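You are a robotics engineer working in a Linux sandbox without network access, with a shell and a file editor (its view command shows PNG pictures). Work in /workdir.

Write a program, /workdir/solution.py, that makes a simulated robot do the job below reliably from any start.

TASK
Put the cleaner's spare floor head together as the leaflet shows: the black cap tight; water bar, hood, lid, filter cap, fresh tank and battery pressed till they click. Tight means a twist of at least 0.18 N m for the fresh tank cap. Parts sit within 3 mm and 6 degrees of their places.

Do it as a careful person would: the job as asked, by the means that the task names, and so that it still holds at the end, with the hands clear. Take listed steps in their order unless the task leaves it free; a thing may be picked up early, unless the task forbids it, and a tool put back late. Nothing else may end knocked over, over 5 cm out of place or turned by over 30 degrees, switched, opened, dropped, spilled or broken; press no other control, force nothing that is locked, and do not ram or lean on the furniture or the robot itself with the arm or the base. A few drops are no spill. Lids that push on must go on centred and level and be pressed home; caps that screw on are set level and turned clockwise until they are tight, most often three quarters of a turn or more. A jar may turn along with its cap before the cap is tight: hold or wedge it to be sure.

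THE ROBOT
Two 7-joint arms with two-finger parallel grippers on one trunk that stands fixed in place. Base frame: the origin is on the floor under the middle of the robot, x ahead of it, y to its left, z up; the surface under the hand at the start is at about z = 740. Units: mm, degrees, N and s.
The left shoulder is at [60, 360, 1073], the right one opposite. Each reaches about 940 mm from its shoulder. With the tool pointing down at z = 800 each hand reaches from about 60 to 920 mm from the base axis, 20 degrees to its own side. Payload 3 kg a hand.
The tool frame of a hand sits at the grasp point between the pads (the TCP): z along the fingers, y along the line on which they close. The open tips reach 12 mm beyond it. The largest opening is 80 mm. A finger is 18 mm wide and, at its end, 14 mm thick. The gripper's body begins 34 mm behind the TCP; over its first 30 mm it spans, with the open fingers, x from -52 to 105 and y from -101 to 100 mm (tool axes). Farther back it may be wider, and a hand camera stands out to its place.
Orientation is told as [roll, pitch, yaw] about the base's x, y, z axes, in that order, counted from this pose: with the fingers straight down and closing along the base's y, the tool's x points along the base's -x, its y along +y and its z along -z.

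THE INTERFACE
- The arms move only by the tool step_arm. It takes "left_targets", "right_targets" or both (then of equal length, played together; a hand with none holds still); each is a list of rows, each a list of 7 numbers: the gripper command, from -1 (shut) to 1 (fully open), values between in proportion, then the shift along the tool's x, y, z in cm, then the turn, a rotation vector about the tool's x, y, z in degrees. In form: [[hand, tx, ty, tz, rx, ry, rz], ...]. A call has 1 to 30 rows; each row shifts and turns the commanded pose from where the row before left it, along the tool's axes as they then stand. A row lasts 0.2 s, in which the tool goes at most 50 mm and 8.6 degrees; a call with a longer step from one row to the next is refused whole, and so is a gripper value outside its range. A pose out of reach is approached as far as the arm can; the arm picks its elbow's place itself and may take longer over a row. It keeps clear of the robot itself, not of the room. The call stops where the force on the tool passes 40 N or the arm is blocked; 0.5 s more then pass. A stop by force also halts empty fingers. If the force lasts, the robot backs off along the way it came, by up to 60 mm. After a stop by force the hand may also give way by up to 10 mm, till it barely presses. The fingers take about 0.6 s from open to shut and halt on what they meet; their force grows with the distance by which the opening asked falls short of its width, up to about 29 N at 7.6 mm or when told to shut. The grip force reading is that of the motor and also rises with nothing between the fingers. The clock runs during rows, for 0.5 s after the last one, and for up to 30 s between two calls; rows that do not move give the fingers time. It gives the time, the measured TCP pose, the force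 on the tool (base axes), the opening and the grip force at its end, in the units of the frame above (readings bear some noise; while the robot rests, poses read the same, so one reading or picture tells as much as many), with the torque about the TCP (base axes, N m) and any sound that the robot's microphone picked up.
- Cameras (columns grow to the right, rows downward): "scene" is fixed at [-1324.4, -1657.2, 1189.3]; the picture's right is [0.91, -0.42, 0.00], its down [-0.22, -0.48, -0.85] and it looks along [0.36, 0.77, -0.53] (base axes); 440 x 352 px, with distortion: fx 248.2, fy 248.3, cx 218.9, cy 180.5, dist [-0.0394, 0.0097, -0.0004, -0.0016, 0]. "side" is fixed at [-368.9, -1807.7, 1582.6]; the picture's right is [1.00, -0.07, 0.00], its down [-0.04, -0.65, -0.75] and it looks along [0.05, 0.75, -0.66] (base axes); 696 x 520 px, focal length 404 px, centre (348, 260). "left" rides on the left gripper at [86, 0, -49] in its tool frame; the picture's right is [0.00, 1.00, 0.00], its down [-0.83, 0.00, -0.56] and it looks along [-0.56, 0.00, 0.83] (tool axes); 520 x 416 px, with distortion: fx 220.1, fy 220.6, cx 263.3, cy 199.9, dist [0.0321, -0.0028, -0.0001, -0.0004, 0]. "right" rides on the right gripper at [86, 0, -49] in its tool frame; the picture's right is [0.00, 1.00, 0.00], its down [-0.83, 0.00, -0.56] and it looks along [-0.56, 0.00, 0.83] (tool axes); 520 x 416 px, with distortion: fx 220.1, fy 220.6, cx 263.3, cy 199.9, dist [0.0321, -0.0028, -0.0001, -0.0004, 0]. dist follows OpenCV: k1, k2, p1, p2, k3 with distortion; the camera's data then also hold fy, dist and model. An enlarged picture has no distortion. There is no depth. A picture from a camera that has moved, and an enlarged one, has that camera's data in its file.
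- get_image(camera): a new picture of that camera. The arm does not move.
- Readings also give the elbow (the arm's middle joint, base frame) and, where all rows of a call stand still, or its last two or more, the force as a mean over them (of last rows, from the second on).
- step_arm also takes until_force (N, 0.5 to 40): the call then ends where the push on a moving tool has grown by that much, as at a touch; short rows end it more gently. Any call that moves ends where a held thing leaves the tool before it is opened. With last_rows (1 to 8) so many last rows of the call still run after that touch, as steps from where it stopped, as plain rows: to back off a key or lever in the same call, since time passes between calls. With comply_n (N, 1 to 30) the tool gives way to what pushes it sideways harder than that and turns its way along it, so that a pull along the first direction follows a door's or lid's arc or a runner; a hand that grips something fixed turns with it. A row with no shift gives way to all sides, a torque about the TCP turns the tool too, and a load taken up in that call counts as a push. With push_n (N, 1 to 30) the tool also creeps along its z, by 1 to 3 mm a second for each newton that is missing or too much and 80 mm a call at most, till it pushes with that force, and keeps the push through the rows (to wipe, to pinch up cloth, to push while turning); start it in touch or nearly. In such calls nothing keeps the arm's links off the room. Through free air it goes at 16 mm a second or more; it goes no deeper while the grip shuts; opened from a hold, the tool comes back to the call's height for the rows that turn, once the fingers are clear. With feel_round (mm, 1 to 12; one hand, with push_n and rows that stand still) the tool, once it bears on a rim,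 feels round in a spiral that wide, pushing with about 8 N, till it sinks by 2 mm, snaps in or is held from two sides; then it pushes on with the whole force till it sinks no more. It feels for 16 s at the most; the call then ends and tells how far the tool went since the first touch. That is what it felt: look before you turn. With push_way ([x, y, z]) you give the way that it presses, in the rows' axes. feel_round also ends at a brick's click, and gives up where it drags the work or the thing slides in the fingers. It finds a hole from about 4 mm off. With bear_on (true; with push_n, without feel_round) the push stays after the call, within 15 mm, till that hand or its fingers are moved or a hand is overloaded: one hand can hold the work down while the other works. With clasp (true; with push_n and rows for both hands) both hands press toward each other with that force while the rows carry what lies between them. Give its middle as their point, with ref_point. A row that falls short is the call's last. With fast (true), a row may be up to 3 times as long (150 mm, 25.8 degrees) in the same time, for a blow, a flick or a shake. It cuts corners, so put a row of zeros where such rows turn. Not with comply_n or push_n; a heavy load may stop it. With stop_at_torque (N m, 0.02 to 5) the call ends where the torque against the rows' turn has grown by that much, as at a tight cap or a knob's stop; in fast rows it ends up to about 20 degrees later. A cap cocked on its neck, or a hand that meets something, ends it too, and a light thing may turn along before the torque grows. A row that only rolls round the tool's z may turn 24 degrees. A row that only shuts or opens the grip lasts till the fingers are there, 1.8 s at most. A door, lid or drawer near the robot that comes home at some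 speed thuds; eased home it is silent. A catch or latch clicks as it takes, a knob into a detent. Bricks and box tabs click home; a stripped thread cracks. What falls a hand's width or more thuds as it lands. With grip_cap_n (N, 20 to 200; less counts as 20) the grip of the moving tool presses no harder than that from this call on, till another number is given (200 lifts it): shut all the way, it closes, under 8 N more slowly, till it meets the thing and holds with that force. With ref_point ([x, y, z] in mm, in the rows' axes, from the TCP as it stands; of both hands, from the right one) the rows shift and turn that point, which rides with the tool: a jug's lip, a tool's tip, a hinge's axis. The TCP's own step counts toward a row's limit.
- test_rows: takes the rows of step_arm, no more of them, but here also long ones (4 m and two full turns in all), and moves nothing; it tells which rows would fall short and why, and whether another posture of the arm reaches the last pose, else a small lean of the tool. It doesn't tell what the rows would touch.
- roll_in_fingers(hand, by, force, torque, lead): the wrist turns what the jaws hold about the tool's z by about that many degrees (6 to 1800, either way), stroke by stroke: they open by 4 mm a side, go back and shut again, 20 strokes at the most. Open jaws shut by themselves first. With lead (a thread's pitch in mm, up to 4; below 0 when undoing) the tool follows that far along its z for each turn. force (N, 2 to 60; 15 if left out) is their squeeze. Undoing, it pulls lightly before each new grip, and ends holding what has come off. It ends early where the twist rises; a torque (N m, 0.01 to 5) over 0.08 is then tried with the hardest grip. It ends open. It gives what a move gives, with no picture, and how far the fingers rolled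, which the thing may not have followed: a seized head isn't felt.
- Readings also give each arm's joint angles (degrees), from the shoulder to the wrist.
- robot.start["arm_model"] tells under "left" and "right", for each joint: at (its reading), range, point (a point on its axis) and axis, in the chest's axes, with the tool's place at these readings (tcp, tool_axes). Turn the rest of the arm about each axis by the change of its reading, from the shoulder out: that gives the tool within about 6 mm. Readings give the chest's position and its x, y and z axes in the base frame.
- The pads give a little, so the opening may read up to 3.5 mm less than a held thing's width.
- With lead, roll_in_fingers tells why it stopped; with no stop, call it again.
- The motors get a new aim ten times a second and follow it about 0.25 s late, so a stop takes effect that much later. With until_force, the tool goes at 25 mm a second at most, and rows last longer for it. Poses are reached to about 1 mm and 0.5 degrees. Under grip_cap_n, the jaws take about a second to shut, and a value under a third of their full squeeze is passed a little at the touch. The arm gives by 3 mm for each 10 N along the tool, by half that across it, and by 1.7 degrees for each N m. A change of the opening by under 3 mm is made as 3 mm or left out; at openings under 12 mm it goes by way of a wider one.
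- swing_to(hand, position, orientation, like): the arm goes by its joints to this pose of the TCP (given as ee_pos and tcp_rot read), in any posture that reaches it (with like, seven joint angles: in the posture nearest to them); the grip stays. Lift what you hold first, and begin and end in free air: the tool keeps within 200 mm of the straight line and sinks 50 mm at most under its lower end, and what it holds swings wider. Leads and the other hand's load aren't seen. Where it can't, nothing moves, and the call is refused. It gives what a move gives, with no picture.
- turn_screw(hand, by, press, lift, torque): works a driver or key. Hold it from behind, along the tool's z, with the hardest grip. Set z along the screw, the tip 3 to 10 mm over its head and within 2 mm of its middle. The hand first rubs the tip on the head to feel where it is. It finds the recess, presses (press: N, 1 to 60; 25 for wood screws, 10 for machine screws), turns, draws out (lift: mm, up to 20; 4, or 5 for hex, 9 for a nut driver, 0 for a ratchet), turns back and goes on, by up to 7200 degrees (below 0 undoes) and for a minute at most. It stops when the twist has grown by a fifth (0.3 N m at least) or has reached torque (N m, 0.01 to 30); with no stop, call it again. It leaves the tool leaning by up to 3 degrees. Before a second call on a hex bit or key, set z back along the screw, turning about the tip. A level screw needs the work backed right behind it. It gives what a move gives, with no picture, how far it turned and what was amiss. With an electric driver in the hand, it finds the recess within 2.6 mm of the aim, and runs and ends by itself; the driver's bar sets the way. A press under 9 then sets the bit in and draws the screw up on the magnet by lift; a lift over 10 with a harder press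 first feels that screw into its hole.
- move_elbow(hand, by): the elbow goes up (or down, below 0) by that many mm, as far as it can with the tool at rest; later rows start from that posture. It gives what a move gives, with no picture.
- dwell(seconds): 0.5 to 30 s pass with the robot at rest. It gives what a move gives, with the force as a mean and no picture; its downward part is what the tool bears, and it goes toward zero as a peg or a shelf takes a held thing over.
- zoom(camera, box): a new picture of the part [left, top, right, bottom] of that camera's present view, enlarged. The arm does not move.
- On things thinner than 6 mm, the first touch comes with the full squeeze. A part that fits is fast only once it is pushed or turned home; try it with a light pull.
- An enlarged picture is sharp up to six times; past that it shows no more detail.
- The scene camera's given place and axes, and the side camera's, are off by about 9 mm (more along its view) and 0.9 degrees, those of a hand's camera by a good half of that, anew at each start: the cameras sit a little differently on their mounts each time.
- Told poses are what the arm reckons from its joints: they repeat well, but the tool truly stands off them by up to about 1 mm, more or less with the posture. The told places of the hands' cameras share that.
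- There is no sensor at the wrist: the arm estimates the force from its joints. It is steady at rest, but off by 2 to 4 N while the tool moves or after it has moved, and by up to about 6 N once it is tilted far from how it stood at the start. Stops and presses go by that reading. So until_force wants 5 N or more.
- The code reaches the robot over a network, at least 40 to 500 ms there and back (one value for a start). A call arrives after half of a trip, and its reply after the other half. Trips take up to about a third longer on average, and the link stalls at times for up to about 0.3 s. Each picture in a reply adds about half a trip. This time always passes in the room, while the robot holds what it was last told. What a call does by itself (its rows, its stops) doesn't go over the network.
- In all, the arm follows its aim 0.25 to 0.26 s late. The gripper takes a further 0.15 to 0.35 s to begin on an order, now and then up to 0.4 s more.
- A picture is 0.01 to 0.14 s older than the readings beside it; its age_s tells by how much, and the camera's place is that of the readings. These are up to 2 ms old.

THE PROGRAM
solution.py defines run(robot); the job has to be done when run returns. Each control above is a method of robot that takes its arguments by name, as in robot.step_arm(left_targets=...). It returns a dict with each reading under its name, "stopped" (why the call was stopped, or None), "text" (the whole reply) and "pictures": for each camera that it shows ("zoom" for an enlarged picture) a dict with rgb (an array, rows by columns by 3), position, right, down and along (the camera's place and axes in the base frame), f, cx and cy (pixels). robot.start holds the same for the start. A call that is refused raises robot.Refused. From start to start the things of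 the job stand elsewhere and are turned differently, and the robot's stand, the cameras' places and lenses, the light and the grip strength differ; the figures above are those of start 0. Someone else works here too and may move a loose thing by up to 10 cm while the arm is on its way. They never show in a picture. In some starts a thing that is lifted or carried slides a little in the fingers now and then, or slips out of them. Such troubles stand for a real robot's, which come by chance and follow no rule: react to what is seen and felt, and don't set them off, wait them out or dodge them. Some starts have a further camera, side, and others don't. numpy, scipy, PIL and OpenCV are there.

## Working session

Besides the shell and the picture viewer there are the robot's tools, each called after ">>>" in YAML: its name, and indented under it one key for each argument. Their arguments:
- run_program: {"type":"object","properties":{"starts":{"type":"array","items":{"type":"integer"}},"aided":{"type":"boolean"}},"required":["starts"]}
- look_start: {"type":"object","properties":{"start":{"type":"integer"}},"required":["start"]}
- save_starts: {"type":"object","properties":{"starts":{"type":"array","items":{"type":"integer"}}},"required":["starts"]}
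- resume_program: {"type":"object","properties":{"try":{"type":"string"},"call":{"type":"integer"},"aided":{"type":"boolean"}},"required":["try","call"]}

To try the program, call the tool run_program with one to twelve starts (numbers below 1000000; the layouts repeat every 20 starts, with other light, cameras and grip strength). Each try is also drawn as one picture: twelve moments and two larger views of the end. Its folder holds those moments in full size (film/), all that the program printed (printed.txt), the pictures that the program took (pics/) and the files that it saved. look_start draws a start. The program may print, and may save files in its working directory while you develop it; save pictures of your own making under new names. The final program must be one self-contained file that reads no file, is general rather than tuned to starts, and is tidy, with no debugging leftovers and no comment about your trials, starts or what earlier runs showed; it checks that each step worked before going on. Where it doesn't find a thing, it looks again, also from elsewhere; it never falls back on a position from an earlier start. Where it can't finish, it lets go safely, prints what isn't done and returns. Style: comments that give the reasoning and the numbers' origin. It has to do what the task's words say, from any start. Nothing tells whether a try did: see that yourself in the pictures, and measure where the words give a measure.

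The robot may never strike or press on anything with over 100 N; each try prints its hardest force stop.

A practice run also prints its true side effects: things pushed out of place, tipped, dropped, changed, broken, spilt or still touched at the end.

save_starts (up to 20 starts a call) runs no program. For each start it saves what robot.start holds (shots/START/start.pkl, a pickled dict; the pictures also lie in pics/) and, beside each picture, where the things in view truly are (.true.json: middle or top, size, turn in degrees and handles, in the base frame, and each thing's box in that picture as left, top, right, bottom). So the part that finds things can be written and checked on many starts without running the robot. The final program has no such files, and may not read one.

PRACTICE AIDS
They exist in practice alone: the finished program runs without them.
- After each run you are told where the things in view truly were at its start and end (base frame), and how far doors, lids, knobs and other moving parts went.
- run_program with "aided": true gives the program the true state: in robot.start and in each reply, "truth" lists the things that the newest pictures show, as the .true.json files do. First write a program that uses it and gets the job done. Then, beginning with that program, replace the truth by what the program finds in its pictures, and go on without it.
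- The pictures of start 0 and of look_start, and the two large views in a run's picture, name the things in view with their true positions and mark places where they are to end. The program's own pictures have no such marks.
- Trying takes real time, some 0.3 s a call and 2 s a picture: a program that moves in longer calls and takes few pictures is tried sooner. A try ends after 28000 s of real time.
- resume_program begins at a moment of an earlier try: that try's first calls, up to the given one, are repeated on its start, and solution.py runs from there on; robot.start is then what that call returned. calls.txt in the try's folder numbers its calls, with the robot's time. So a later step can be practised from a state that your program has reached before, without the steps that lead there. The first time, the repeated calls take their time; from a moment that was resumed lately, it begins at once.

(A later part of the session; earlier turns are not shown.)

```bash
cd /workdir && cat src/6_job.py
```

```text
# ----------------------------------------------------------------------------------------------- the job

SURVEY = dict(left=[(480, 100), (690, 100), (690, 450), (480, 450)], right=[(480, -250), (690, -250)])
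WORK_TOP = (230, -560), (1020, 700)     # all that the arms reach, and room for the leaflet behind it
TALLEST = 92                            # the top of the tallest loose part, over the table
MEETING = (450, 0, 1040)                # before the chest, where level hands still pass over the assembly
STROKE = 30                             # degrees that the cap is turned in one grip
OFF_PLACE, OFF_TURN = 3, 5              # beyond these a part is not in its place; the task allows 3 and 6


class Job:
    def __init__(self, robot):
        self.rig = Rig(robot)
        self.arms = [Arm(self.rig, name) for name in ('left', 'right')]
        counts = [key for key, _, _ in STEPS]
        self.parts = [Part(key) for key in KINDS for _ in range(counts.count(key) or 1)]
        self.chassis = self.parts[0]
        self.failed = []            # tool poses at which the present step went wrong
        self.laid = None            # the arm that has let go of a part in its seat, and that part
        self.clicks_due = 0         # the count of clicks once the present step is done
        self.ground = None          # points on the things as they stood: between those there is table

    # ---- what is where

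    def cloud(self, but=(), near=None):
        """Points on all known things, or on those within a hand's reach of a place."""
        known = [part for part in self.parts if part.pose is not None and part not in but]
        points = np.concatenate([np.zeros((0, 3))] + [part.points(1 if part.key == 'leaflet' else 3) for part in known])
        return points if near is None else points[norm(points[:, :2] - near[:2], axis=1) < 280]

    def loose(self, key=None):
        return [part for part in self.parts if part.kind.grips and part.seat is None and key in (None, part.key)]

    def fitted(self):
        return [part for part in self.parts if part is self.chassis or part.seat is not None]

    def move_chassis(self, place):
        self.chassis.pose = place
        for part in self.fitted()[1:]:
            part.pose = place @ part.seat

    # ---- getting about

    def cross(self, arm, goal):
        """Up, over and down, no higher than is needed to pass 20 mm above all that lies by the way.
        Tells whether the arm got there with its elbow up."""
        start, way = arm.aim, goal[:2, 3] - arm.aim[:2, 3]
        body = corners(hand_boxes(80)).reshape(-1, 3)
        if arm.load:
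            body = np.r_[body, apply(arm.load.pose, arm.load.part.model.skin[::50])]
        height = -np.inf
        if norm(way) > 15 or angle(start, goal) > 10:
            points = self.cloud([arm.load.part] if arm.load else [])
            aside = cKDTree([tool[:2, 3] for tool in arm.route(start, goal, step=15)]).query(points[:, :2])[0]
            order = np.argsort(aside)
            # On a longer way any loose part may have been put there since it was seen.
            tops = np.maximum.accumulate(np.r_[TABLE + (TALLEST - 10 if norm(way) > 60 else 20), points[order, 2]])
            rolls = range(0, 360, 45) if angle(start, goal) > 30 else [0]
            body = np.concatenate([body @ (end[:3, :3] @ turn('z', roll)).T for end in (start, goal) for roll in rolls])
            height = (tops[np.searchsorted(aside[order], norm(body[:, :2], axis=1) + 15)] + 20 - body[:, 2]).max()
        over = [lifted(end, height - end[2, 3]) for end in (start, goal) if end[2, 3] < height - 1]
        stopped = arm.go(*over, goal, goal)
        if stopped:
            self.failed.append(goal)
            raise Trouble(stopped)
        arm.lift_elbow()
        return distance(arm.pose, goal) < 5 and angle(arm.pose, goal) < 4 and arm.twist < ASKEW

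    def travel(self, arm, goal):
        """Go to a pose. If the arm gets into a twist on the way, set it right and go once more."""
        if not self.cross(arm, goal):
            say('TROUBLE twist', arm.read('joint angles').round(), show(goal))  #DEV
            self.park(arm, untwist=True)
            if not self.cross(arm, goal):
                self.failed.append(goal)
                raise Trouble('the arm does not get there')

    def park(self, arm, untwist=False):
        """Take an arm out to its side, over everything. There it is safe to swing it into a good posture."""
        goal = pose((400, 500 * np.sign(arm.shoulder[1]), 1080), DOWN)
        try:
            there = distance(arm.pose, goal) < 20 or self.cross(arm, goal)
        except Trouble:
            there = False
            arm.rise(goal[2, 3] - arm.aim[2, 3])
        if untwist or not there:
            arm.swing_to(goal)

    def make_way_for(self, arm):
        for other in self.arms:
            if other is not arm:
                self.park(other)

    def within_reach(self, arm, tool):
        """A pose for looking, shifted as far as the arm's reach and the things about it demand."""
        back = 15 * unit((arm.shoulder - tool[:3, 3]) * [1, 1, 0])
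        points = self.cloud([arm.load.part] if arm.load else [], tool[:3, 3])
        for _ in range(25):
            tool = arm.unfolded(tool)
            if clearance(tool, 80, points) < 10:
                tool = shifted(tool, back + 15 * UP)
            elif arm.span(tool) > 2 * FOLDED and arm.solve(shifted(tool, -back)) is None:
                tool = shifted(tool, back)
            else:
                break
        return tool

    # ---- finding things

    def look_down(self, arm, xy, height):
        """A picture from over a point. Leaning the hand by 24 degrees leaves the camera 10 off the vertical."""
        rotation = turn('y', 24) @ DOWN
        arm.opening = arm.opening if arm.load else 80
        self.travel(arm, self.within_reach(arm, pose([*xy, height] - rotation @ MOUNT[:3, 3], rotation)))
        if arm.mount is MOUNT and not arm.calibrate():
            arm.go(arm.aim @ pose(rotation=turn('z', 30)))      # in other light, against another background
            arm.calibrate()
        view = arm.look()
        if arm.load:
            view.blank(apply(arm.pose @ arm.load.pose, arm.load.part.model.skin[::10]))
        return view

    def survey(self, offset=(0, 0)):
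        """Pictures of the whole work top, from where the hand still passes over the leaflet."""
        views = []
        for arm in self.arms:
            self.make_way_for(arm)
            views += [self.look_down(arm, np.add(xy, offset), 1110) for xy in SURVEY[arm.name]]
        return views

    @staticmethod
    def match(model, place, views, spread, reach, fine, hiding=None):
        """Fit a model. Gives its pose, the share of edges met, and a score that counts its colours too."""
        move, met = fit([(model, place)], views, spread, reach, fine, hiding)
        return move @ place, met, met * (colour_match(model, move @ place, views) + .2)

    def best_find(self, part, model, sweep, fallen=False):
        """The likeliest pose of a thing in a sweep, where no other is known to stand, and its score."""
        free = np.ones((2, *sweep.shape), np.uint8)         # on the table, and on the chassis
        built = self.fitted()
        for other in self.parts:
            if other.pose is not None and other is not part and not (part is self.chassis and other in built):
                for layer in free[:1 if other in built else 2]:
                    layer[sweep.covered(other.points(7), margin=1)] = 0
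        for place in part.ruled_out:
            free[:, norm(sweep.xy - place[:2], axis=2) < 12] = 0
        floor = TABLE + {'chassis': 8, 'leaflet': 0}.get(part.key, TRAY - 1)
        # The leaflet faces the robot; half a turn of a twofold part shows all that there is to see.
        upright = (-140, -40) if part.key == 'leaflet' else (0, {0: 0, 1: 360, 2: 180}[part.kind.fold])
        rests = [LEVEL, *part.kind.lies, *(part.kind.falls if fallen else ())]
        ways = [(rest, level) for rest in rests for level in ((0, 1) if fallen else (0,))]
        scans = [sweep.scan(model, rest, TABLE + 22 if level else floor, upright if rest is LEVEL else (0, 360))
                 for rest, level in ways]
        scores = np.array([score * (free[1] > free[0] if level else free[0])
                           for (score, _), (_, level) in zip(scans, ways)])
        finds, top = [(0, None)], scores.max()
        for _ in range(6 if fallen else 3):
            way, i, j = np.unravel_index(scores.argmax(), scores.shape)
            score, place = scores[way, i, j], scans[way][1](i, j)
            if score <= max(.6 * top, 0):
                break
            scores[way, max(i - 4, 0):i + 5, max(j - 4, 0):j + 5] = 0
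            tilt, yaw = 6 if fallen else 1.5, min(10, 300 / norm(model.size))
            # Only its stripe tells the hood's front from its back.
            for guess in [place, place @ pose(rotation=turn('z', 180))][:2 if part.key == 'hood' else 1]:
                found, _, quality = self.match(model, guess, sweep.views, (3, 3, 2, tilt, tilt, yaw), 8, .6)
                # Things mostly stand as they are fitted, and some look much the same upside down.
                finds.append((quality * score ** .5 * (1 if ways[way][0] is LEVEL else .87), found))
        return max(finds, key=lambda find: find[0])

    def find_all(self, parts, fallen=False, offset=(0, 0)):
        sweep = Sweep(self.survey(offset), *WORK_TOP)
        for part in parts:
            part.pose = None
        for part in parts:
            score, part.pose = self.best_find(part, part.model, sweep, fallen)
            part.score = part.score or score
        say('found', *[f'{p.key}:{p.score:.2f}' for p in parts])  #DEV
        for view in sweep.views: debug('survey', view, [(p.model, p.pose) for p in parts if p.pose is not None])  #DEV

    def sweep_round(self, arm, place):
        """Three nearer pictures about a place. A thing may have been moved by 100 mm, or have rolled."""
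        self.make_way_for(arm)
        views = [self.look_down(arm, place[:2] + offset, 1030) for offset in ((-10, -70), (90, 0), (-10, 70))]
        return Sweep(views, place[:2] - 240, place[:2] + 240)

    def find_again(self, arm, part, fallen=False):
        """Look for a part about where it last was; failing that, everywhere and lying any way."""
        sweep = self.sweep_round(arm, part.middle)
        score, part.pose = self.best_find(part, part.model, sweep, fallen)
        enough = max(.6 * part.score, .11)      # chance likenesses score up to about 0.1
        if score < enough and not fallen:
            score, part.pose = self.best_find(part, part.model, sweep, True)
        say(' again', part.key, round(score, 2), part.pose is not None and show(part.pose))  #DEV
        for view in sweep.views[:2] * (part.pose is not None): debug('again', view, [(part.model, part.pose)])  #DEV
        if score < enough:
            self.find_all([part], True, (-40, 50))
        part.just_found = True

    def find_chassis_again(self, arm):
        built = [solid.at(part.seat[:3, 3], part.seat[:3, :3])
                 for part in self.fitted()[1:] for solid in part.model.solids]
        sweep = self.sweep_round(arm, self.chassis.middle)
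        score, place = self.best_find(self.chassis, Model(self.chassis.model.solids + built, 1.5), sweep)
        say(' chassis again', round(score, 2), show(inv(self.chassis.pose) @ place))  #DEV
        if score < .1:
            raise Trouble('the chassis is not to be seen')
        self.move_chassis(place)

    def look_over(self, arm, part, near, unlike=None):
        """A close picture of a part, with the hand 75 mm over it and turned as near as may be to a pose.
        A long part goes across the picture, so that both its ends show."""
        spot = np.r_[part.middle[:2], max(part.points(10)[:, 2].max() + 75, TABLE + TALLEST + 20)]
        yaws = np.arange(0, 360, 30) + np.degrees(np.arctan2(-near[0, 1], near[1, 1]))
        if part.model.size[0] > 99:
            yaws = np.degrees(np.arctan2(part.pose[1, 0], part.pose[0, 0])) + np.array([90, -90, 60, -60, 120, -120])
        tools = [arm.unfolded(pose(spot, turn('z', yaw) @ DOWN)) for yaw in yaws]
        tools = [tool for tool in tools if unlike is None or angle(tool, unlike) > 75]
        points = self.cloud((), spot)
        options = [(angle(tool, near) / 100 + 3 * abs(tool[:3, 0] @ part.pose[:3, 0]) * (part.model.size[0] > 99), tool)
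                   for tool in tools if clearance(tool, 80, points) > 5]
        tool = self.easiest(arm, options, 0)[1]
        arm.opening = 80
        self.travel(arm, self.within_reach(arm, min(tools, key=lambda t: angle(t, near))) if tool is None else tool)
        return arm.look(np.r_[part.points(20), part.middle + (CORNERS - .5) * [110, 110, 0]])

    def sight(self, arm, part, near):
        """Make sure of a part just before it is taken, for it may have been moved."""
        model, believed, just_found, part.just_found = part.model, part.pose, part.just_found, False
        views, hiding = [self.look_over(arm, part, near)], self.cloud([part], part.middle)
        place, met, score = self.match(model, believed, views, (3, 3, 1, 1, 1, 3), 8, .3, hiding)
        if part.key == 'hood' or just_found or place[2, 2] < .7:
            flips = [self.match(model, flip, views, (3, 3, 1, 1, 1, 2), 8, .3, hiding) for flip in part.flips(place)]
            say(' flips', round(met, 2), round(score, 2), [(round(f[0][2, 2]), round(f[1], 2), round(f[2], 2)) for f in flips])  #DEV
            other, its_met, its_score = max(flips, key=lambda flip: flip[2], default=(None, 0, 0))
            if its_score > 1.1 * score and its_met > .36:
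                part.pose = other
                raise Trouble('it lies the other way round')
        # Pushed along its length a part still meets most edges, but its colour is missing at one end.
        long = model.size.argmax()
        along, end = model.skin[:, long], min(20, model.size[long] / 5)
        ends = [colour_match(model, place, views, region)
                for region in (along < along.min() + end, along > along.max() - end)]
        whole = model.size[long] < 70 or min(ends) > .4 * colour_match(model, place, views)
        say(' seen', show(inv(believed) @ place), round(met, 2), round(score, 2), np.round(ends, 2))  #DEV
        debug('pick ' + part.key, views[0], [(model, place)])  #DEV
        if met > .36 and score > .17 and whole and distance(place, believed) < 5:
            part.pose = place
        elif not just_found or met < .28:
            if just_found:
                part.ruled_out.append(part.middle)
            self.find_again(arm, part)
            raise Trouble('it is not where it was')
        return views

    def sight_chassis(self, view, about):
        """Correct the chassis' pose by all of the assembly that shows. Gives the share met and the shift."""
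< truncated lines 258-563 >
...ose[2, :3]).tolist()
        for force in (11, 15, 19, 23, 27, 30, 30) if part.kind.latches else (12, 16):       # catches take up to 25 N
            if not home():
                ease = .8 * GIVE_ACROSS * arm.read('force') * [1, 1, 0] @ arm.aim[:3, :3]
                arm.send([[*ease, 0, 0, 0]] + [STILL] * 5, push_n=force, push_way=down)
        if part.kind.latches and not home():        # the reading may run a few N high
            arm.go(*[lifted(arm.aim, -5 * GIVE_ALONG)] * 4)
        pressed = home() and arm.pose[2, 3] < height + OFF_PLACE + 1
        arm.go(lifted(arm.pose, -.5))
        return pressed

    def press(self, arm, part, seat):
        """Press a part that lies in its seat home with the fingertips."""
        point, opening = part.kind.press
        spot = apply(self.chassis.pose @ seat, point) + 12 * UP        # the tips reach 12 mm beyond the TCP
        tools = [(0, pose(spot, turn('z', yaw) @ DOWN)) for yaw in range(0, 360, 10)]
        options = self.with_room(tools, opening, self.cloud([part], spot))
        for arm in sorted(self.arms, key=lambda other: other is not arm):
            tool = self.easiest(arm, [(cost + angle(tool, arm.aim) / 90, tool) for cost, tool in options], 40)[1]
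            if tool is not None:
                self.make_way_for(arm)
                arm.opening = opening
                self.travel(arm, lifted(tool, part.kind.mouth + 12))
                arm.grip(opening)
                # A catch that gives under a hand that is still going lets the hard fingertips strike home.
                arm.lower(lifted(tool, -3 if part.kind.latches else -1), step=1.5)
                home = self.push(arm, part, spot[2])
                say(' pressed', round(arm.pose[2, 3] - spot[2], 1), home)  #DEV
                arm.rise(35)
                return home
        return False

    def insert(self, plan, seat, holder):
        """Put the load in its seat and let go."""
        arm, kind = plan.arm, plan.part.kind
        drop = (plan.place @ inv(plan.grip.tool))[2, 3] - (self.chassis.pose @ seat)[2, 3]
        hover = max(kind.mouth - drop, 0) + 18
        # Where the fingers can follow it in, a part is pressed as it is held, which keeps it level.
        pressed = kind.latches and drop < 1
        self.travel(arm, lifted(plan.place, hover))
        # The camera looks at a slant along the tool's x, so that is where a miss most likely lies.
        # Feeling for the hole drags at the work, and comes last.
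        for aside, feel in ((0, False), (.6, False), (-.6, False), (0, True), (0, True)):
            goal = self.line_up(arm, seat, holder, drop, aside)
            short = arm.lower(goal)
            say(' short', round(short, 1), 'off', np.round((arm.pose - goal)[:2, 3], 1), 'drop', round(drop, 1))  #DEV
            # A catch begins to hold back up to 8 mm before home, and the foam rubs in its ring.
            allowed = max(9 - drop, 2.5) if kind.latches else 6 if plan.part.key == 'foam' else 2.5
            if feel and short > allowed and arm.pose[2, 2] < -.97:
                arm.send([STILL] * 3, push_n=9, feel_round=3)
                arm.go(arm.pose)
                short = arm.pose[2, 3] - goal[2, 3]
                say(' felt', round(short, 1), 'off', np.round((arm.pose - goal)[:2, 3], 1))  #DEV
            clicked = pressed and short < allowed and self.push(arm, plan.part, goal[2, 3])
            say(' pushed', round(arm.pose[2, 3] - goal[2, 3], 1), clicked) if pressed else 0  #DEV
            if clicked or arm.pose[2, 3] - goal[2, 3] < (2.5 if pressed else allowed):
                self.let_go(arm)
                return
            arm.go(lifted(arm.pose, hover - short), step=5)
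        self.failed.append(plan.place)
        raise Trouble('it does not go in')

    # ---- proving

    def inspect(self, arm, part, seat, both_ways=False):
        """Tell whether a part sits in its place, and leave its pose as measured. It is fitted once as held
        by its seat and once as free; a second view, from another side, settles any doubt."""
        views, first = [], None
        for _ in range(2):
            part.pose = self.chassis.pose @ seat
            about = part.pose[:3, 3]
            views.append(self.look_over(arm, part, arm.aim, first))
            first = arm.aim
            self.sight_chassis(views[-1], about)
            due, hiding = self.chassis.pose @ seat, self.cloud([part], about)
            place, met, _ = self.match(part.model, due, views, (.7, .7, 3, 2, 2, 2), 8, .2, hiding)
            free = self.match(part.model, lifted(due, 4), views, (5, 5, 6, 7, 7, 4), 18, .4, hiding)[0]
            free, better, _ = self.match(part.model, free, views, (1.5, 1.5, 1.5, 2, 2, 2), 6, .2, hiding)
            say(' check', show(inv(due) @ place), round(met, 2), 'free', show(inv(due) @ free), round(better, 2))  #DEV
            if better > met + .05:
                place, met = free, better
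            debug('check ' + part.key, views[-1], [(part.model, place)])  #DEV
            part.pose, part.just_found = place, met > .36
            sits = met > .36 and distance(place, due) < OFF_PLACE and norm(part.turn_between(place, due)) < OFF_TURN
            if sits and not both_ways:
                break
        return sits

    def see_home(self, arm, part, seat):
        """Make sure of a part that was let go in its seat; press it if it has to click, or sits high."""
        kind, part.pose = part.kind, self.chassis.pose @ seat
        if (kind.latches or part.key == 'foam') and self.press(arm, part, seat) and kind.latches:
            return
        for chances in (1, 0):
            if self.inspect(arm, part, seat, both_ways=part.key == 'cap') and not kind.latches:
                return
            due = self.chassis.pose @ seat
            centred = (part.just_found and norm((part.pose - due)[:2, 3]) < 4
                       and norm(part.turn_between(part.pose, due)) < 12)
            if not (chances and centred and kind.press):
                break
            if self.press(arm, part, seat) and kind.latches:
                return
        self.laid = None
        if not part.just_found:
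            self.find_again(arm, part, fallen=True)
        raise Trouble('it does not sit in its place')

    def first_stroke(self, arm, cap):
        """The tool's pose at the start of a stroke, about the cap's measured axis. Half a mm sideways tips
        the tank out of its catch, but only across its width: so the jaws close along its length, and turn
        only a little to either side of that."""
        spot = apply(cap.pose, cap.kind.grips[0].tool[:3, 3])
        points, options = self.cloud([cap], spot), []
        for yaw in range(0, 360, 15):
            tools = [pose(spot, self.chassis.pose[:3, :3] @ turn('z', yaw + by * STROKE) @ DOWN) for by in (.5, 0, -.5)]
            room = min(clearance(lifted(tool, -3 * PITCH), 52, points) for tool in tools)
            if room > 2 and arm.solve(tools[-1]) is not None:
                options.append((12 / room + 10 * abs(np.sin(np.radians(yaw))), tools[0]))
        return self.easiest(arm, options, 45)[1]

    def screw_on(self, arm, cap):
        """Turn the cap clockwise, stroke by stroke, until it bears well over the 0.18 N m asked."""
        for arm in sorted(self.arms, key=lambda other: other is not arm):
            start = self.first_stroke(arm, cap)
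            if start is not None:
                break
        else:
            raise Unfinished('there is no room to turn the black cap')
        self.make_way_for(arm)
        arm.opening, turned, borne, rows = 52, 0, [], round(STROKE / 7.5)
        self.travel(arm, lifted(start, 30))
        arm.lower(start)

        def centred():
            """The shut jaws draw the hand onto the cap's axis, and so tell where that is along their line."""
            closing = arm.pose[:3, 1] * [1, 1, 0]
            return shifted(start, .5 * closing * (closing @ (arm.pose - start)[:3, 3]))
        while turned < 1500 and len(borne) < 60:        # up to a turn to find the thread, and two in it
            arm.settle(lifted(start, -PITCH * max(turned - 180, 0) / 360))
            idle = arm.read('torque')[2]
            arm.grip(0, squeeze=20)         # slowly, or the first pad to arrive jolts the tank
            if abs(arm.read('grip_width') - 41) > 4:
                break
            start = centred()
            # The hand follows the thread, and a mm more (3 N) to keep the cap in it.
            stroke = [[0, 0, (PITCH * STROKE / 360 + 1) / rows, 0, 0, 7.5]] * rows
            stopped = arm.send(stroke, stop_at_torque=.3, grip_cap_n=200)
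            start = centred()
            # The reading errs by up to 0.15 N m after a move, so 0.45 is aimed at, in two readings running.
            twists = [arm.read('torque')[2] - idle]
            while (stopped or twists[0] > .25) and len(twists) < 9 and np.mean(twists[-2:]) < .45:
                arm.send([[0, 0, 0, 0, 0, 3.5], STILL, STILL])
                twists.append(arm.read('torque')[2] - idle)
            turned += angle(arm.pose, start)
            held = arm.read('torque')[2]
            arm.grip(52)
            borne.append((held - arm.read('torque')[2] + np.mean(twists[-2:])) / 2)
            say(' turned', round(turned), np.round(twists, 2), round(borne[-1], 2), 'clicks', self.rig.clicks)  #DEV
            if borne[-1] > .38 or len(borne) > 2 and min(borne[-3:]) > .26:
                arm.rise(45)
                return
        arm.grip(52)
        arm.rise(45)
        self.laid = None        # it has not found the thread, so it is set on anew
        raise Trouble('the cap does not come tight')

    # ---- the steps

    def bring(self, key, seat, holder):
        """Take a part of this kind to its seat or a move nearer to that, from wherever things now are."""
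        for part in self.loose(key):
            if part.pose is None:
                self.find_all([part], True, (30, -50))
        parts = [part for part in self.loose(key) if part.pose is not None]
        # A part that has already been brought to the chassis comes first.
        there = [part for part in parts if norm(part.middle - apply(self.chassis.pose, seat[:3, 3])) < 80]
        plans = [plan for plan in (self.plan_fitting(part, seat) for part in there or parts) if plan]
        if not plans:
            plan = next((plan for part in there or parts for plan in self.plans_to_help(part, seat) if plan), None)
            if not plan:
                self.find_all(self.loose(), True, (-40, 50))
                raise Trouble('no grip is found for it')
            self.pick(plan)
            if plan.onward:
                self.hand_over(plan)
                plan = plan.onward
            self.set_down(plan.arm, plan.place)
            return
        plan = min(plans, key=lambda plan: plan.cost)
        self.pick(plan)
        try:
            self.insert(plan, seat, holder)
        except Dropped:
            if norm((plan.arm.pose @ plan.arm.load.pose - self.chassis.pose @ seat)[:2, 3]) > 10:
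                raise
            self.let_go(plan.arm)       # it fell straight into its seat, or onto it
        self.laid = plan.arm, plan.part

    def attempt(self, key, seat, holder):
        """One go at a step. Gives the part if it ends fitted."""
        if not self.laid:
            self.bring(key, seat, holder)
        if not self.laid:
            return None
        arm, part = self.laid
        if not (part.kind.latches and self.rig.clicks >= self.clicks_due):
            self.see_home(arm, part, seat)
        if key == 'cap':
            self.screw_on(arm, part)
            seat[2, 3] -= 2 * PITCH
        return part

    def recover(self):
        """Make ready after some trouble: set a held part back, or look for a lost one."""
        for arm in self.arms:
            if arm.load:
                try:
                    arm.rise(5)
                    self.set_down(arm, arm.load.tool_at(arm.aim, arm.load.origin))
                except Dropped:
                    part = arm.load.part
                    self.let_go(arm)
                    self.find_again(arm, part, fallen=True)

    def close_catches(self):
        """A catch that was heard to let go is pressed home again. Most likely it is the latest one."""
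        for part in self.fitted()[::-1] * 2:
            if part.kind.latches and self.rig.clicks < self.clicks_due:
                with suppress(Trouble):
                    self.press(self.arms[0], part, part.seat)
        if self.rig.clicks < self.clicks_due:
            raise Unfinished('a catch has let go and does not take again')

    def do_step(self, key, place, inside):
        holder = next((part for part in self.parts if part.key == inside), None)
        self.clicks_due, self.failed, self.laid = self.rig.clicks + KINDS[key].latches, [], None
        reason = 'it needs too many grips'
        for _ in range(12):
            seat = pose(place)
            try:
                self.recover()
                part = self.attempt(key, seat, holder)
            except Trouble as trouble:
                part, reason = None, str(trouble)
                say('TROUBLE', key, reason[:100])  #DEV
            if part:
                part.seat, part.pose = seat, self.chassis.pose @ seat
                return
        raise Unfinished(reason)

    def begin(self):
        self.find_all(self.parts)
        if self.chassis.pose is None:
            self.find_all(self.parts, offset=(-40, 50))
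        if self.chassis.pose is None:
            raise Unfinished('the chassis is not found')
        self.ground = self.cloud()[::20]

    def withdraw(self):
        """Set down whatever is held, and take both hands well clear."""
        for arm in self.arms:
            if arm.load:
                with suppress(Trouble):
                    self.set_down(arm, arm.load.tool_at(arm.aim, arm.load.origin))
            if arm.load:        # then just where it is
                with suppress(Trouble):
                    arm.lower(lifted(arm.pose, TABLE + 20 - arm.pose[2, 3]))
                self.let_go(arm)
        for arm in self.arms:
            with suppress(Trouble):
                self.park(arm)


def run(robot):
    robot = attach(robot)  #DEV
    job, done = Job(robot), 0
    done = restore(job)  #DEV
    try:
        if not done:  #DEV
          job.begin()  #DEV
        job.begin()  #FINAL
        for step in STEPS:  #FINAL
        for step in STEPS[max(done, 0):]:  #DEV
            done = max(done, 0); keep(job, done)  #DEV
            job.do_step(*step)
            job.close_catches()
            done += 1
        say('ALL DONE', job.rig.now['time_s'], 'clicks', job.rig.clicks)  #DEV
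    except (Unfinished, Trouble) as reason:
        say('GAVE UP', reason)  #DEV
        print(f'Stopped: {reason}. Not fitted: ' + ', '.join(KINDS[key].name for key, _, _ in STEPS[done:]) + '.')
    finally: robot.save()  #DEV
    job.withdraw()
```

```bash
cd /workdir && sed -n 255,565p src/6_job.py
```

```text
    def sight_chassis(self, view, about):
        """Correct the chassis' pose by all of the assembly that shows. Gives the share met and the shift."""
        hiding, things = self.cloud((), about), [(part.model, part.pose) for part in self.fitted()]
        move, met = fit(things, [view], (2, 2, .7, .2, .2, 1), 6, .2, hiding, pose(about))
        self.move_chassis(move @ self.chassis.pose)
        debug('assembly', view, [(p.model, p.pose) for p in self.fitted()], hiding)  #DEV
        return met, norm(apply(move, about) - about)

    # ---- planning

    def easiest(self, arm, options, headroom):
        """Of (cost, tool pose) options, the cheapest once the arm's strain is added: a long reach, and a
        wrist near the end of its roll. It has to reach so much higher too."""
        best = np.inf, None
        for cost, tool in sorted(options, key=lambda option: option[0]):
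            if cost >= best[0]:
                break
            joints = arm.solve(tool)
            if joints is not None and arm.solve(lifted(tool, headroom), joints) is not None:
                cost += (max(0, norm(tool[:2, 3] - arm.shoulder[:2]) - 550) / 150) ** 2
                cost += ((joints[6] - arm.limits[6].mean()) / 160) ** 4
                cost += 15 * sum(norm(tool[:2, 3] - bad[:2, 3]) < 30 and angle(tool, bad) < 12 for bad in self.failed)
                best = min(best, (cost, tool), key=lambda option: option[0])
        return best

    @staticmethod
    def with_room(options, opening, points, floor=TABLE + TRAY):
        """The options at which the hand fits and leans by 63 degrees at most. Tightness and lean cost more."""
        rated = [(cost, tool, clearance(tool, opening, points, floor)) for cost, tool in options if tool[2, 2] < -.45]
        return [(cost + 12 / room + 20 * (1 + tool[2, 2]), tool) for cost, tool, room in rated if room > .5]

    def plan(self, part, goals, choice, ignoring=()):
        """The best way to take a part to one of some (cost, pose) goals in one grip, or None."""
        if not goals:
            return None
        here, there = (self.cloud([part, *ignoring], place[:3, 3]) for place in (part.pose, goals[0][1]))
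        plans = []
        for grip in choice[::1 if part.kind.fold == 1 else 2]:      # a twin stands for the hand turned round
            places = [(cost, goal @ grip.tool) for cost, goal in goals if (goal @ grip.tool)[2, 2] < -.45]
            picks = places and self.with_room([(0, tool) for tool in part.tools_for(grip)], grip.span + 3, here)
            if picks and grip.span < 75 and gap_to_points(grip.tool, grip.width + 7, part.model.skin[::3]) > .5:
                places = self.with_room(places, grip.width + 6, there)
                for arm in self.arms:
                    a, pick = self.easiest(arm, picks, 90)
                    b, place = self.easiest(arm, places, part.kind.mouth + 40)
                    if np.isfinite(a + b):
                        plans.append(Plan(a + b + grip.cost, part, arm, grip, pick, place))
        return min(plans, key=lambda plan: plan.cost, default=None)

    def plan_fitting(self, part, seat, ignoring=()):
        drops, twins = part.kind.drops, part.twins(self.chassis.pose @ seat)
        goals = [(.3 * (drop - drops[0]), lifted(twin, drop)) for drop in drops for twin in twins]
        return self.plan(part, goals, part.kind.grips, ignoring)

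    def free_spots(self, part, sweep, count=5):
        """Some places, well apart, where the table or a tray is bare and flat enough to set a part on."""
        radius, half_width = norm(part.model.size[:2]) / 2, part.model.size[:2].min() / 2
        room = cKDTree(self.cloud([part])[::5, :2]).query(sweep.xy)[0]
        span = int(2 * min(radius, 60) / sweep.CELL) + 3
        rough = cv2.dilate(cv2.blur(abs(sweep.edges(1, None)).astype(np.float32), (3, 3)), np.ones((span, span)))
        cost = 10 * rough + 20 / np.clip(room - radius, 10, 80) + np.maximum(radius + 10 - room, 0) / 15
        cost += norm(sweep.xy - self.chassis.middle[:2], axis=2) / 400
        cost[~sweep.covered(self.ground) | (room < half_width + 15)] = np.inf
        for _ in range(count):
            if np.isfinite(cost.min()):
                spot = sweep.xy[np.unravel_index(cost.argmin(), cost.shape)]
                cost[norm(sweep.xy - spot, axis=2) < 90] = np.inf
                yield spot

    def stands(self, part, spot, rest):
        """The poses in which a part fits on a spot, resting so, just higher than a tray's floor."""
        others = cKDTree(self.cloud([part])[::3, :2])
        places = [lifted(part.standing(spot, turn('z', yaw) @ rest), TRAY + 1) for yaw in range(0, 360, 30)]
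        return [place for place in places if others.query(apply(place, part.model.skin[::20])[:, :2])[0].min() > 8]

    def plan_aside(self, part, spot, rest=LEVEL, onward=None, ignoring=()):
        """A plan to set a part on a spot, resting so, and turned so that onward() finds a plan from there."""
        def plan_for(goals):
            return (self.plan(part, goals, part.kind.grips, ignoring)
                    or self.plan(part, goals, part.kind.spare, ignoring))
        places = self.stands(part, spot, rest)
        plan, now, goals = plan_for([(0, place) for place in places]), part.pose, []
        if not (plan and onward):
            return plan
        for part.pose in places:
            goals += [(later.cost, part.pose) for later in [onward()] if later]
        part.pose = now
        return plan_for(goals)

    def plan_hand_over(self, part, spot, rest=LEVEL):
        """A plan for both arms: one lifts a part as it lies, and the other takes it over and stands it on a spot."""
        here, there = self.cloud([part], part.middle), self.cloud([part], spot)
        goals, firsts, seconds = self.stands(part, spot, rest), [], []
        for grip in (*part.kind.grips, *part.kind.spare):
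            picks = self.with_room([(0, tool) for tool in part.tools_for(grip)], grip.width + 3, here, part.floor)
            places = self.with_room([(0, goal @ grip.tool) for goal in goals], grip.width + 6, there)
            if (picks or places) and gap_to_points(grip.tool, grip.width + 7, part.model.skin[::3]) > .5:
                for arm in self.arms:
                    firsts.append((*self.easiest(arm, picks, 90), arm, grip))
                    seconds += [(*best, arm, replace(grip, tool=twin @ grip.tool))
                                for best in [self.easiest(arm, places, 60)]
                                for twin in part.twins(np.eye(4))[::1 if part.kind.fold else 6]]
        pairs = [(a, b) for a in firsts for b in seconds if a[2] is not b[2] and np.isfinite(a[0] + b[0])]
        pairs.sort(key=lambda pair: pair[0][0] + pair[1][0])
        for (cost, pick, giver, first), (more, place, taker, second) in pairs:
            if hands_pass((first.tool, first.width + 10), (second.tool, second.width + 14)):
                meeting = self.meeting(part, (giver, first), (taker, second))
                if meeting is not None:
                    onward = Plan(more, part, taker, second, meeting @ second.tool, place)
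                    return Plan(cost + more, part, giver, first, pick, meeting @ first.tool, onward)
        return None

    def meeting(self, part, *holds):
        """The pose of a part in the air at which two arms, each with a grip, come at it from their own sides."""
        (giver, first), (_, second) = holds
        facing = spin(swing(first.tool[:3, 2] - second.tool[:3, 2], giver.shoulder * [0, -1, 0]))
        best = np.inf, None
        for roll in range(0, 360, 30):
            place = pose(MEETING, turn('y', roll) @ facing) @ pose(-part.model.middle)
            tools = [(arm, place @ grip.tool) for arm, grip in holds]
            if all(tool[0, 2] > -.1 and tool[2, 2] < .1 for _, tool in tools):      # neither backward nor upward
                cost = sum(self.easiest(arm, [(tool[2, 2], at)], 0)[0]
                           for arm, tool in tools for at in (tool, self.way_out(arm, tool)[-1]))
                best = min(best, (cost, place), key=lambda option: option[0])
        return best[1]

    @staticmethod
    def way_out(arm, tool):
        """From a meeting: back until the fingers are clear, then aside until the hand is free to turn."""
        back = tool @ pose((0, 0, -60))
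        return back, shifted(back, 130 * unit(arm.shoulder * [0, 1, 0]))

    def plans_to_help(self, part, seat):
        """For a part that no one grip brings to its seat: stand it on a free spot, where either hand can
        grip it anew; else lay it there so that it can be stood up; else turn it over from hand to hand;
        else move a neighbour out of the way; else draw it out of its corner with a slanted grip."""
        sweep = Sweep(self.survey(), *WORK_TOP)
        spots, lying = list(self.free_spots(part, sweep)), part.pose[:3, :3]
        for spot in spots:
            yield self.plan_aside(part, spot, LEVEL, lambda: self.plan_fitting(part, seat))
        for spot in spots[:3] if abs(lying[2, 2]) < .7 else ():
            yield self.plan_aside(part, spot, lying, lambda: self.plan_aside(part, spot))
        for spot in spots if lying[2, 2] < .7 else ():
            yield self.plan_hand_over(part, spot)
        others = [other for other in self.loose() if other is not part and other.pose is not None]
        others.sort(key=lambda other: norm(other.points(9) - part.middle, axis=1).min())
        for count, other in enumerate(others[:5], 1):
            gone = others[:count]       # the one whose going makes room is surely in the way
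            if (self.plan_fitting(part, seat, gone)
                    or any(self.plan_aside(part, spot, ignoring=gone) for spot in spots[:2])):
                for spot in self.free_spots(other, sweep):
                    if norm(spot - part.middle[:2]) > 150:
                        yield self.plan_aside(other, spot)
        for spot in spots[:3]:
            goals = [(0, place) for place in self.stands(part, spot, lying)]
            yield self.plan(part, goals, slanted([*part.kind.grips, *part.kind.spare]))

    # ---- taking and setting down

    @staticmethod
    def close_on(arm, part, grip):
        """Shut the jaws, and tell whether they hold something of the right width. The pads give, so a width
        reads 1 mm short. The foam is only nipped, so that it stays nearly round."""
        opening, leeway = (grip.width - 4, 12) if part.key == 'foam' else (0, 4)
        arm.grip(opening)
        return arm.read('finger_force') > 1 and abs(arm.read('grip_width') + 1 - grip.width) < leeway

    def pick(self, plan):
        arm, part, grip = plan.arm, plan.part, plan.grip
        say(part.key, arm.name, 'cost', round(plan.cost, 1), 'pick', show(plan.pick @ pose(rotation=DOWN)), 'place', show(plan.place @ pose(rotation=DOWN)), 'room', round(clearance(plan.pick, grip.width + 3, self.cloud([part])), 1), round(clearance(plan.place, grip.width + 6, self.cloud([part])), 1))  #DEV
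        self.make_way_for(arm)
        views = self.sight(arm, part, plan.pick)
        goal = min(part.tools_for(grip), key=lambda tool: angle(tool, plan.pick), default=plan.pick)
        for other in self.loose():      # close neighbours are measured in the same picture
            if other is not part and other.pose is not None and clearance(goal, grip.span + 14, other.points(3)) < 4:
                hiding = self.cloud([other])
                place, met, _ = self.match(other.model, other.pose, views, (2, 2, 1, 1, 1, 2), 6, .3, hiding)
                say(' neighbour', other.key, show(inv(other.pose) @ place), round(met, 2))  #DEV
                other.pose = place if met > .4 else other.pose
        # Where there is little room the fingers go down the middle of it.
        points = self.cloud([part], part.middle)
        gap = max(np.arange(grip.gap, 1.2, -.5),
                  key=lambda gap: min(gap, clearance(goal, grip.span + 2 * gap, points, -np.inf)))
        arm.opening = opening = min(80, grip.span + 2 * gap)
        say(' gap', gap, round(clearance(goal, opening, points), 1)) if gap < grip.gap else 0  #DEV
        if clearance(goal, opening, points, part.floor - 1) < .3:
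            raise Trouble('there is no room for the hand')
        self.travel(arm, lifted(goal, 55))
        if arm.lower(goal) > 4:
            arm.rise(40)
            self.failed.append(goal)
            self.find_again(arm, part)
            if len(self.failed) > 1:
                self.find_all([other for other in self.loose() if other is not part])
            raise Trouble('the hand met something on its way down')
        if not self.close_on(arm, part, grip):
            arm.grip(opening)
            arm.rise(60)
            self.failed.append(goal)
            self.find_again(arm, part)
            raise Trouble('the jaws did not close on it')
        # The jaws centre and straighten the part; along the pads it stays where it was.
        offset = (inv(arm.pose) @ goal)[:3, 3] * [1, 0, 1]
        arm.load = Load(part, pose(offset) @ inv(grip.tool), grip.width, goal @ inv(grip.tool))
        arm.rise(30)

    def let_go(self, arm):
        load, arm.load = arm.load, None
        load.part.pose = arm.pose @ load.pose
        arm.grip(load.width + 7)
        arm.rise(45)

    def set_down(self, arm, goal):
        """Set the load down at a tool pose; the table may be a tray's thickness lower."""
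        self.travel(arm, lifted(goal, 30))
        arm.lower(lifted(goal, -TRAY - 2))
        self.let_go(arm)

    def hand_over(self, plan):
        """Pass the load to the other hand in the air."""
        giver, taker, grip = plan.arm, plan.onward.arm, plan.onward.grip
        load = giver.load
        self.travel(giver, plan.place)
        view = giver.look(apply(giver.pose @ load.pose, load.part.model.skin[::20]))
        with suppress(Trouble):         # against the room it may not show well, and is then as it was gripped
            self.weigh_grip(giver, view, giver.pose[:3, 3])
        held = giver.pose @ load.pose
        goal, taker.opening = held @ grip.tool, min(80, grip.width + 14)
        if not hands_pass((giver.pose, load.width + 10), (goal, taker.opening)):
            raise Trouble('it has slid so far that the other hand has no room')
        back, aside = self.way_out(taker, goal)
        self.travel(taker, aside)
        taker.go(back)
        taker.go(goal, step=5, until_force=8)
        leaving = taker
        if distance(taker.pose, goal) < 4 and self.close_on(taker, load.part, grip):
            place = plan.onward.place @ inv(grip.tool)
            taker.load, giver.load, leaving = Load(load.part, inv(taker.pose) @ held, grip.width, place), None, giver
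        leaving.grip(load.width + 10 if leaving is giver else grip.width + 14)
        leaving.go(*self.way_out(leaving, leaving.aim), step=15)
        self.park(leaving)
        if leaving is taker:
            raise Trouble('the other hand did not get hold of it')

    def weigh_grip(self, arm, view, about):
        """Measure how the part lies in the fingers. It can slide and swing only along the pads."""
        load, tool = arm.load, arm.pose
        part, hiding = load.part, self.cloud([load.part], about)
        model = MODELS.get('nipped_' + part.key, part.model)

        def measure(guess, spread, reach):
            move, met = fit([(model, guess)], [view], spread, reach, .2, hiding, tool)
            return move @ guess, met
        close = (2, .4, 1.5, 1, 3, 1), 7
        place, met = measure(tool @ load.pose, *close)
        slid, better = measure(measure(tool @ load.pose, (6, .4, 6, 1, 9, 1), 20)[0], *close)
        say(' held', show(inv(tool) @ place @ inv(load.pose)), round(met, 2), 'wide', show(inv(tool) @ slid @ inv(load.pose))[[0, 2, 4]], round(better, 2))  #DEV
        if better > met + .08:
            place, met = slid, better
        debug('hover ' + part.key, view, [(model, place)])  #DEV
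        if met < .3:
            raise Trouble('it does not show in the fingers as it should')
        part.pose, load.pose = place, inv(tool) @ place

    def line_up(self, arm, seat, holder, drop, aside):
        """Bring the load over its seat. Both are measured in one picture, so the errors of arm and camera
        cancel. Gives the tool's pose for letting go, drop mm above the place and aside mm along the tool's x,
        and leaves the part 3 mm over the seat's mouth."""
        load, searched = arm.load, False
        part, entry = load.part, max(load.part.kind.mouth - drop, 0)
        goal = load.tool_at(arm.aim, lifted(self.chassis.pose @ seat, drop))
        for _ in range(5):
            tool, about = arm.pose, (self.chassis.pose @ seat)[:3, 3]
            part.pose = tool @ load.pose
            view = arm.look(np.r_[part.points(20), about + (CORNERS - .5) * [110, 110, 0]])
            self.weigh_grip(arm, view, about)
            met, shift = self.sight_chassis(view, about)
            place = self.chassis.pose @ seat
            say(' seat', np.round(place[:3, 3] - about, 1), round(met, 2))  #DEV
            if (met < .33 or shift > 4.5) and not searched:
                searched = True
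                self.find_chassis_again(arm)
                self.travel(arm, lifted(load.tool_at(goal, lifted(self.chassis.pose @ seat, drop)), entry + 18))
                continue
            if holder:          # it has about a mm of play in its own seat
                hiding = self.cloud((), about)
                move, met = fit([(holder.model, holder.pose)], [view], (.6, .6, .3, .3, .3, .5), 3, .2, hiding)
                say(' holder', np.round((move @ place - place)[:3, 3], 1), round(met, 2))  #DEV
                place = move @ place if met > .4 else place
            goal = load.tool_at(tool, lifted(place, drop))
            if norm((goal - tool)[:2, 3]) < 4 and angle(goal, tool) < 4:
                break
            arm.go(lifted(goal, entry + 18), step=10)
        points = self.cloud([part], about)
        extra = next((dz for dz in (0, 2, 4) if clearance(lifted(goal, dz), load.width + 6, points) > .3), None)
        if extra is None:
            raise Trouble('it has slid so far that the hand has no room')
        goal = goal @ pose((aside, 0, 0))
        arm.go(lifted(goal, entry + 8), step=10)
        arm.settle(lifted(goal, max(entry + 3, extra)))
        return lifted(goal, extra)

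    def push(self, arm, part, height):
        """Press straight down, harder step by step, until the part clicks or, if it has no catch, until the
        tool is down at a height. Under load the arm also strains sideways, so each step eases that off."""
        def home():
            return self.rig.clicks >= self.clicks_due if part.kind.latches else arm.pose[2, 3] < height + 1
        down = (-arm.pose[2, :3]).tolist()
        for force in (11, 15, 19, 23, 27, 30, 30) if part.kind.latches else (12, 16):       # catches take up to 25 N
            if not home():
```

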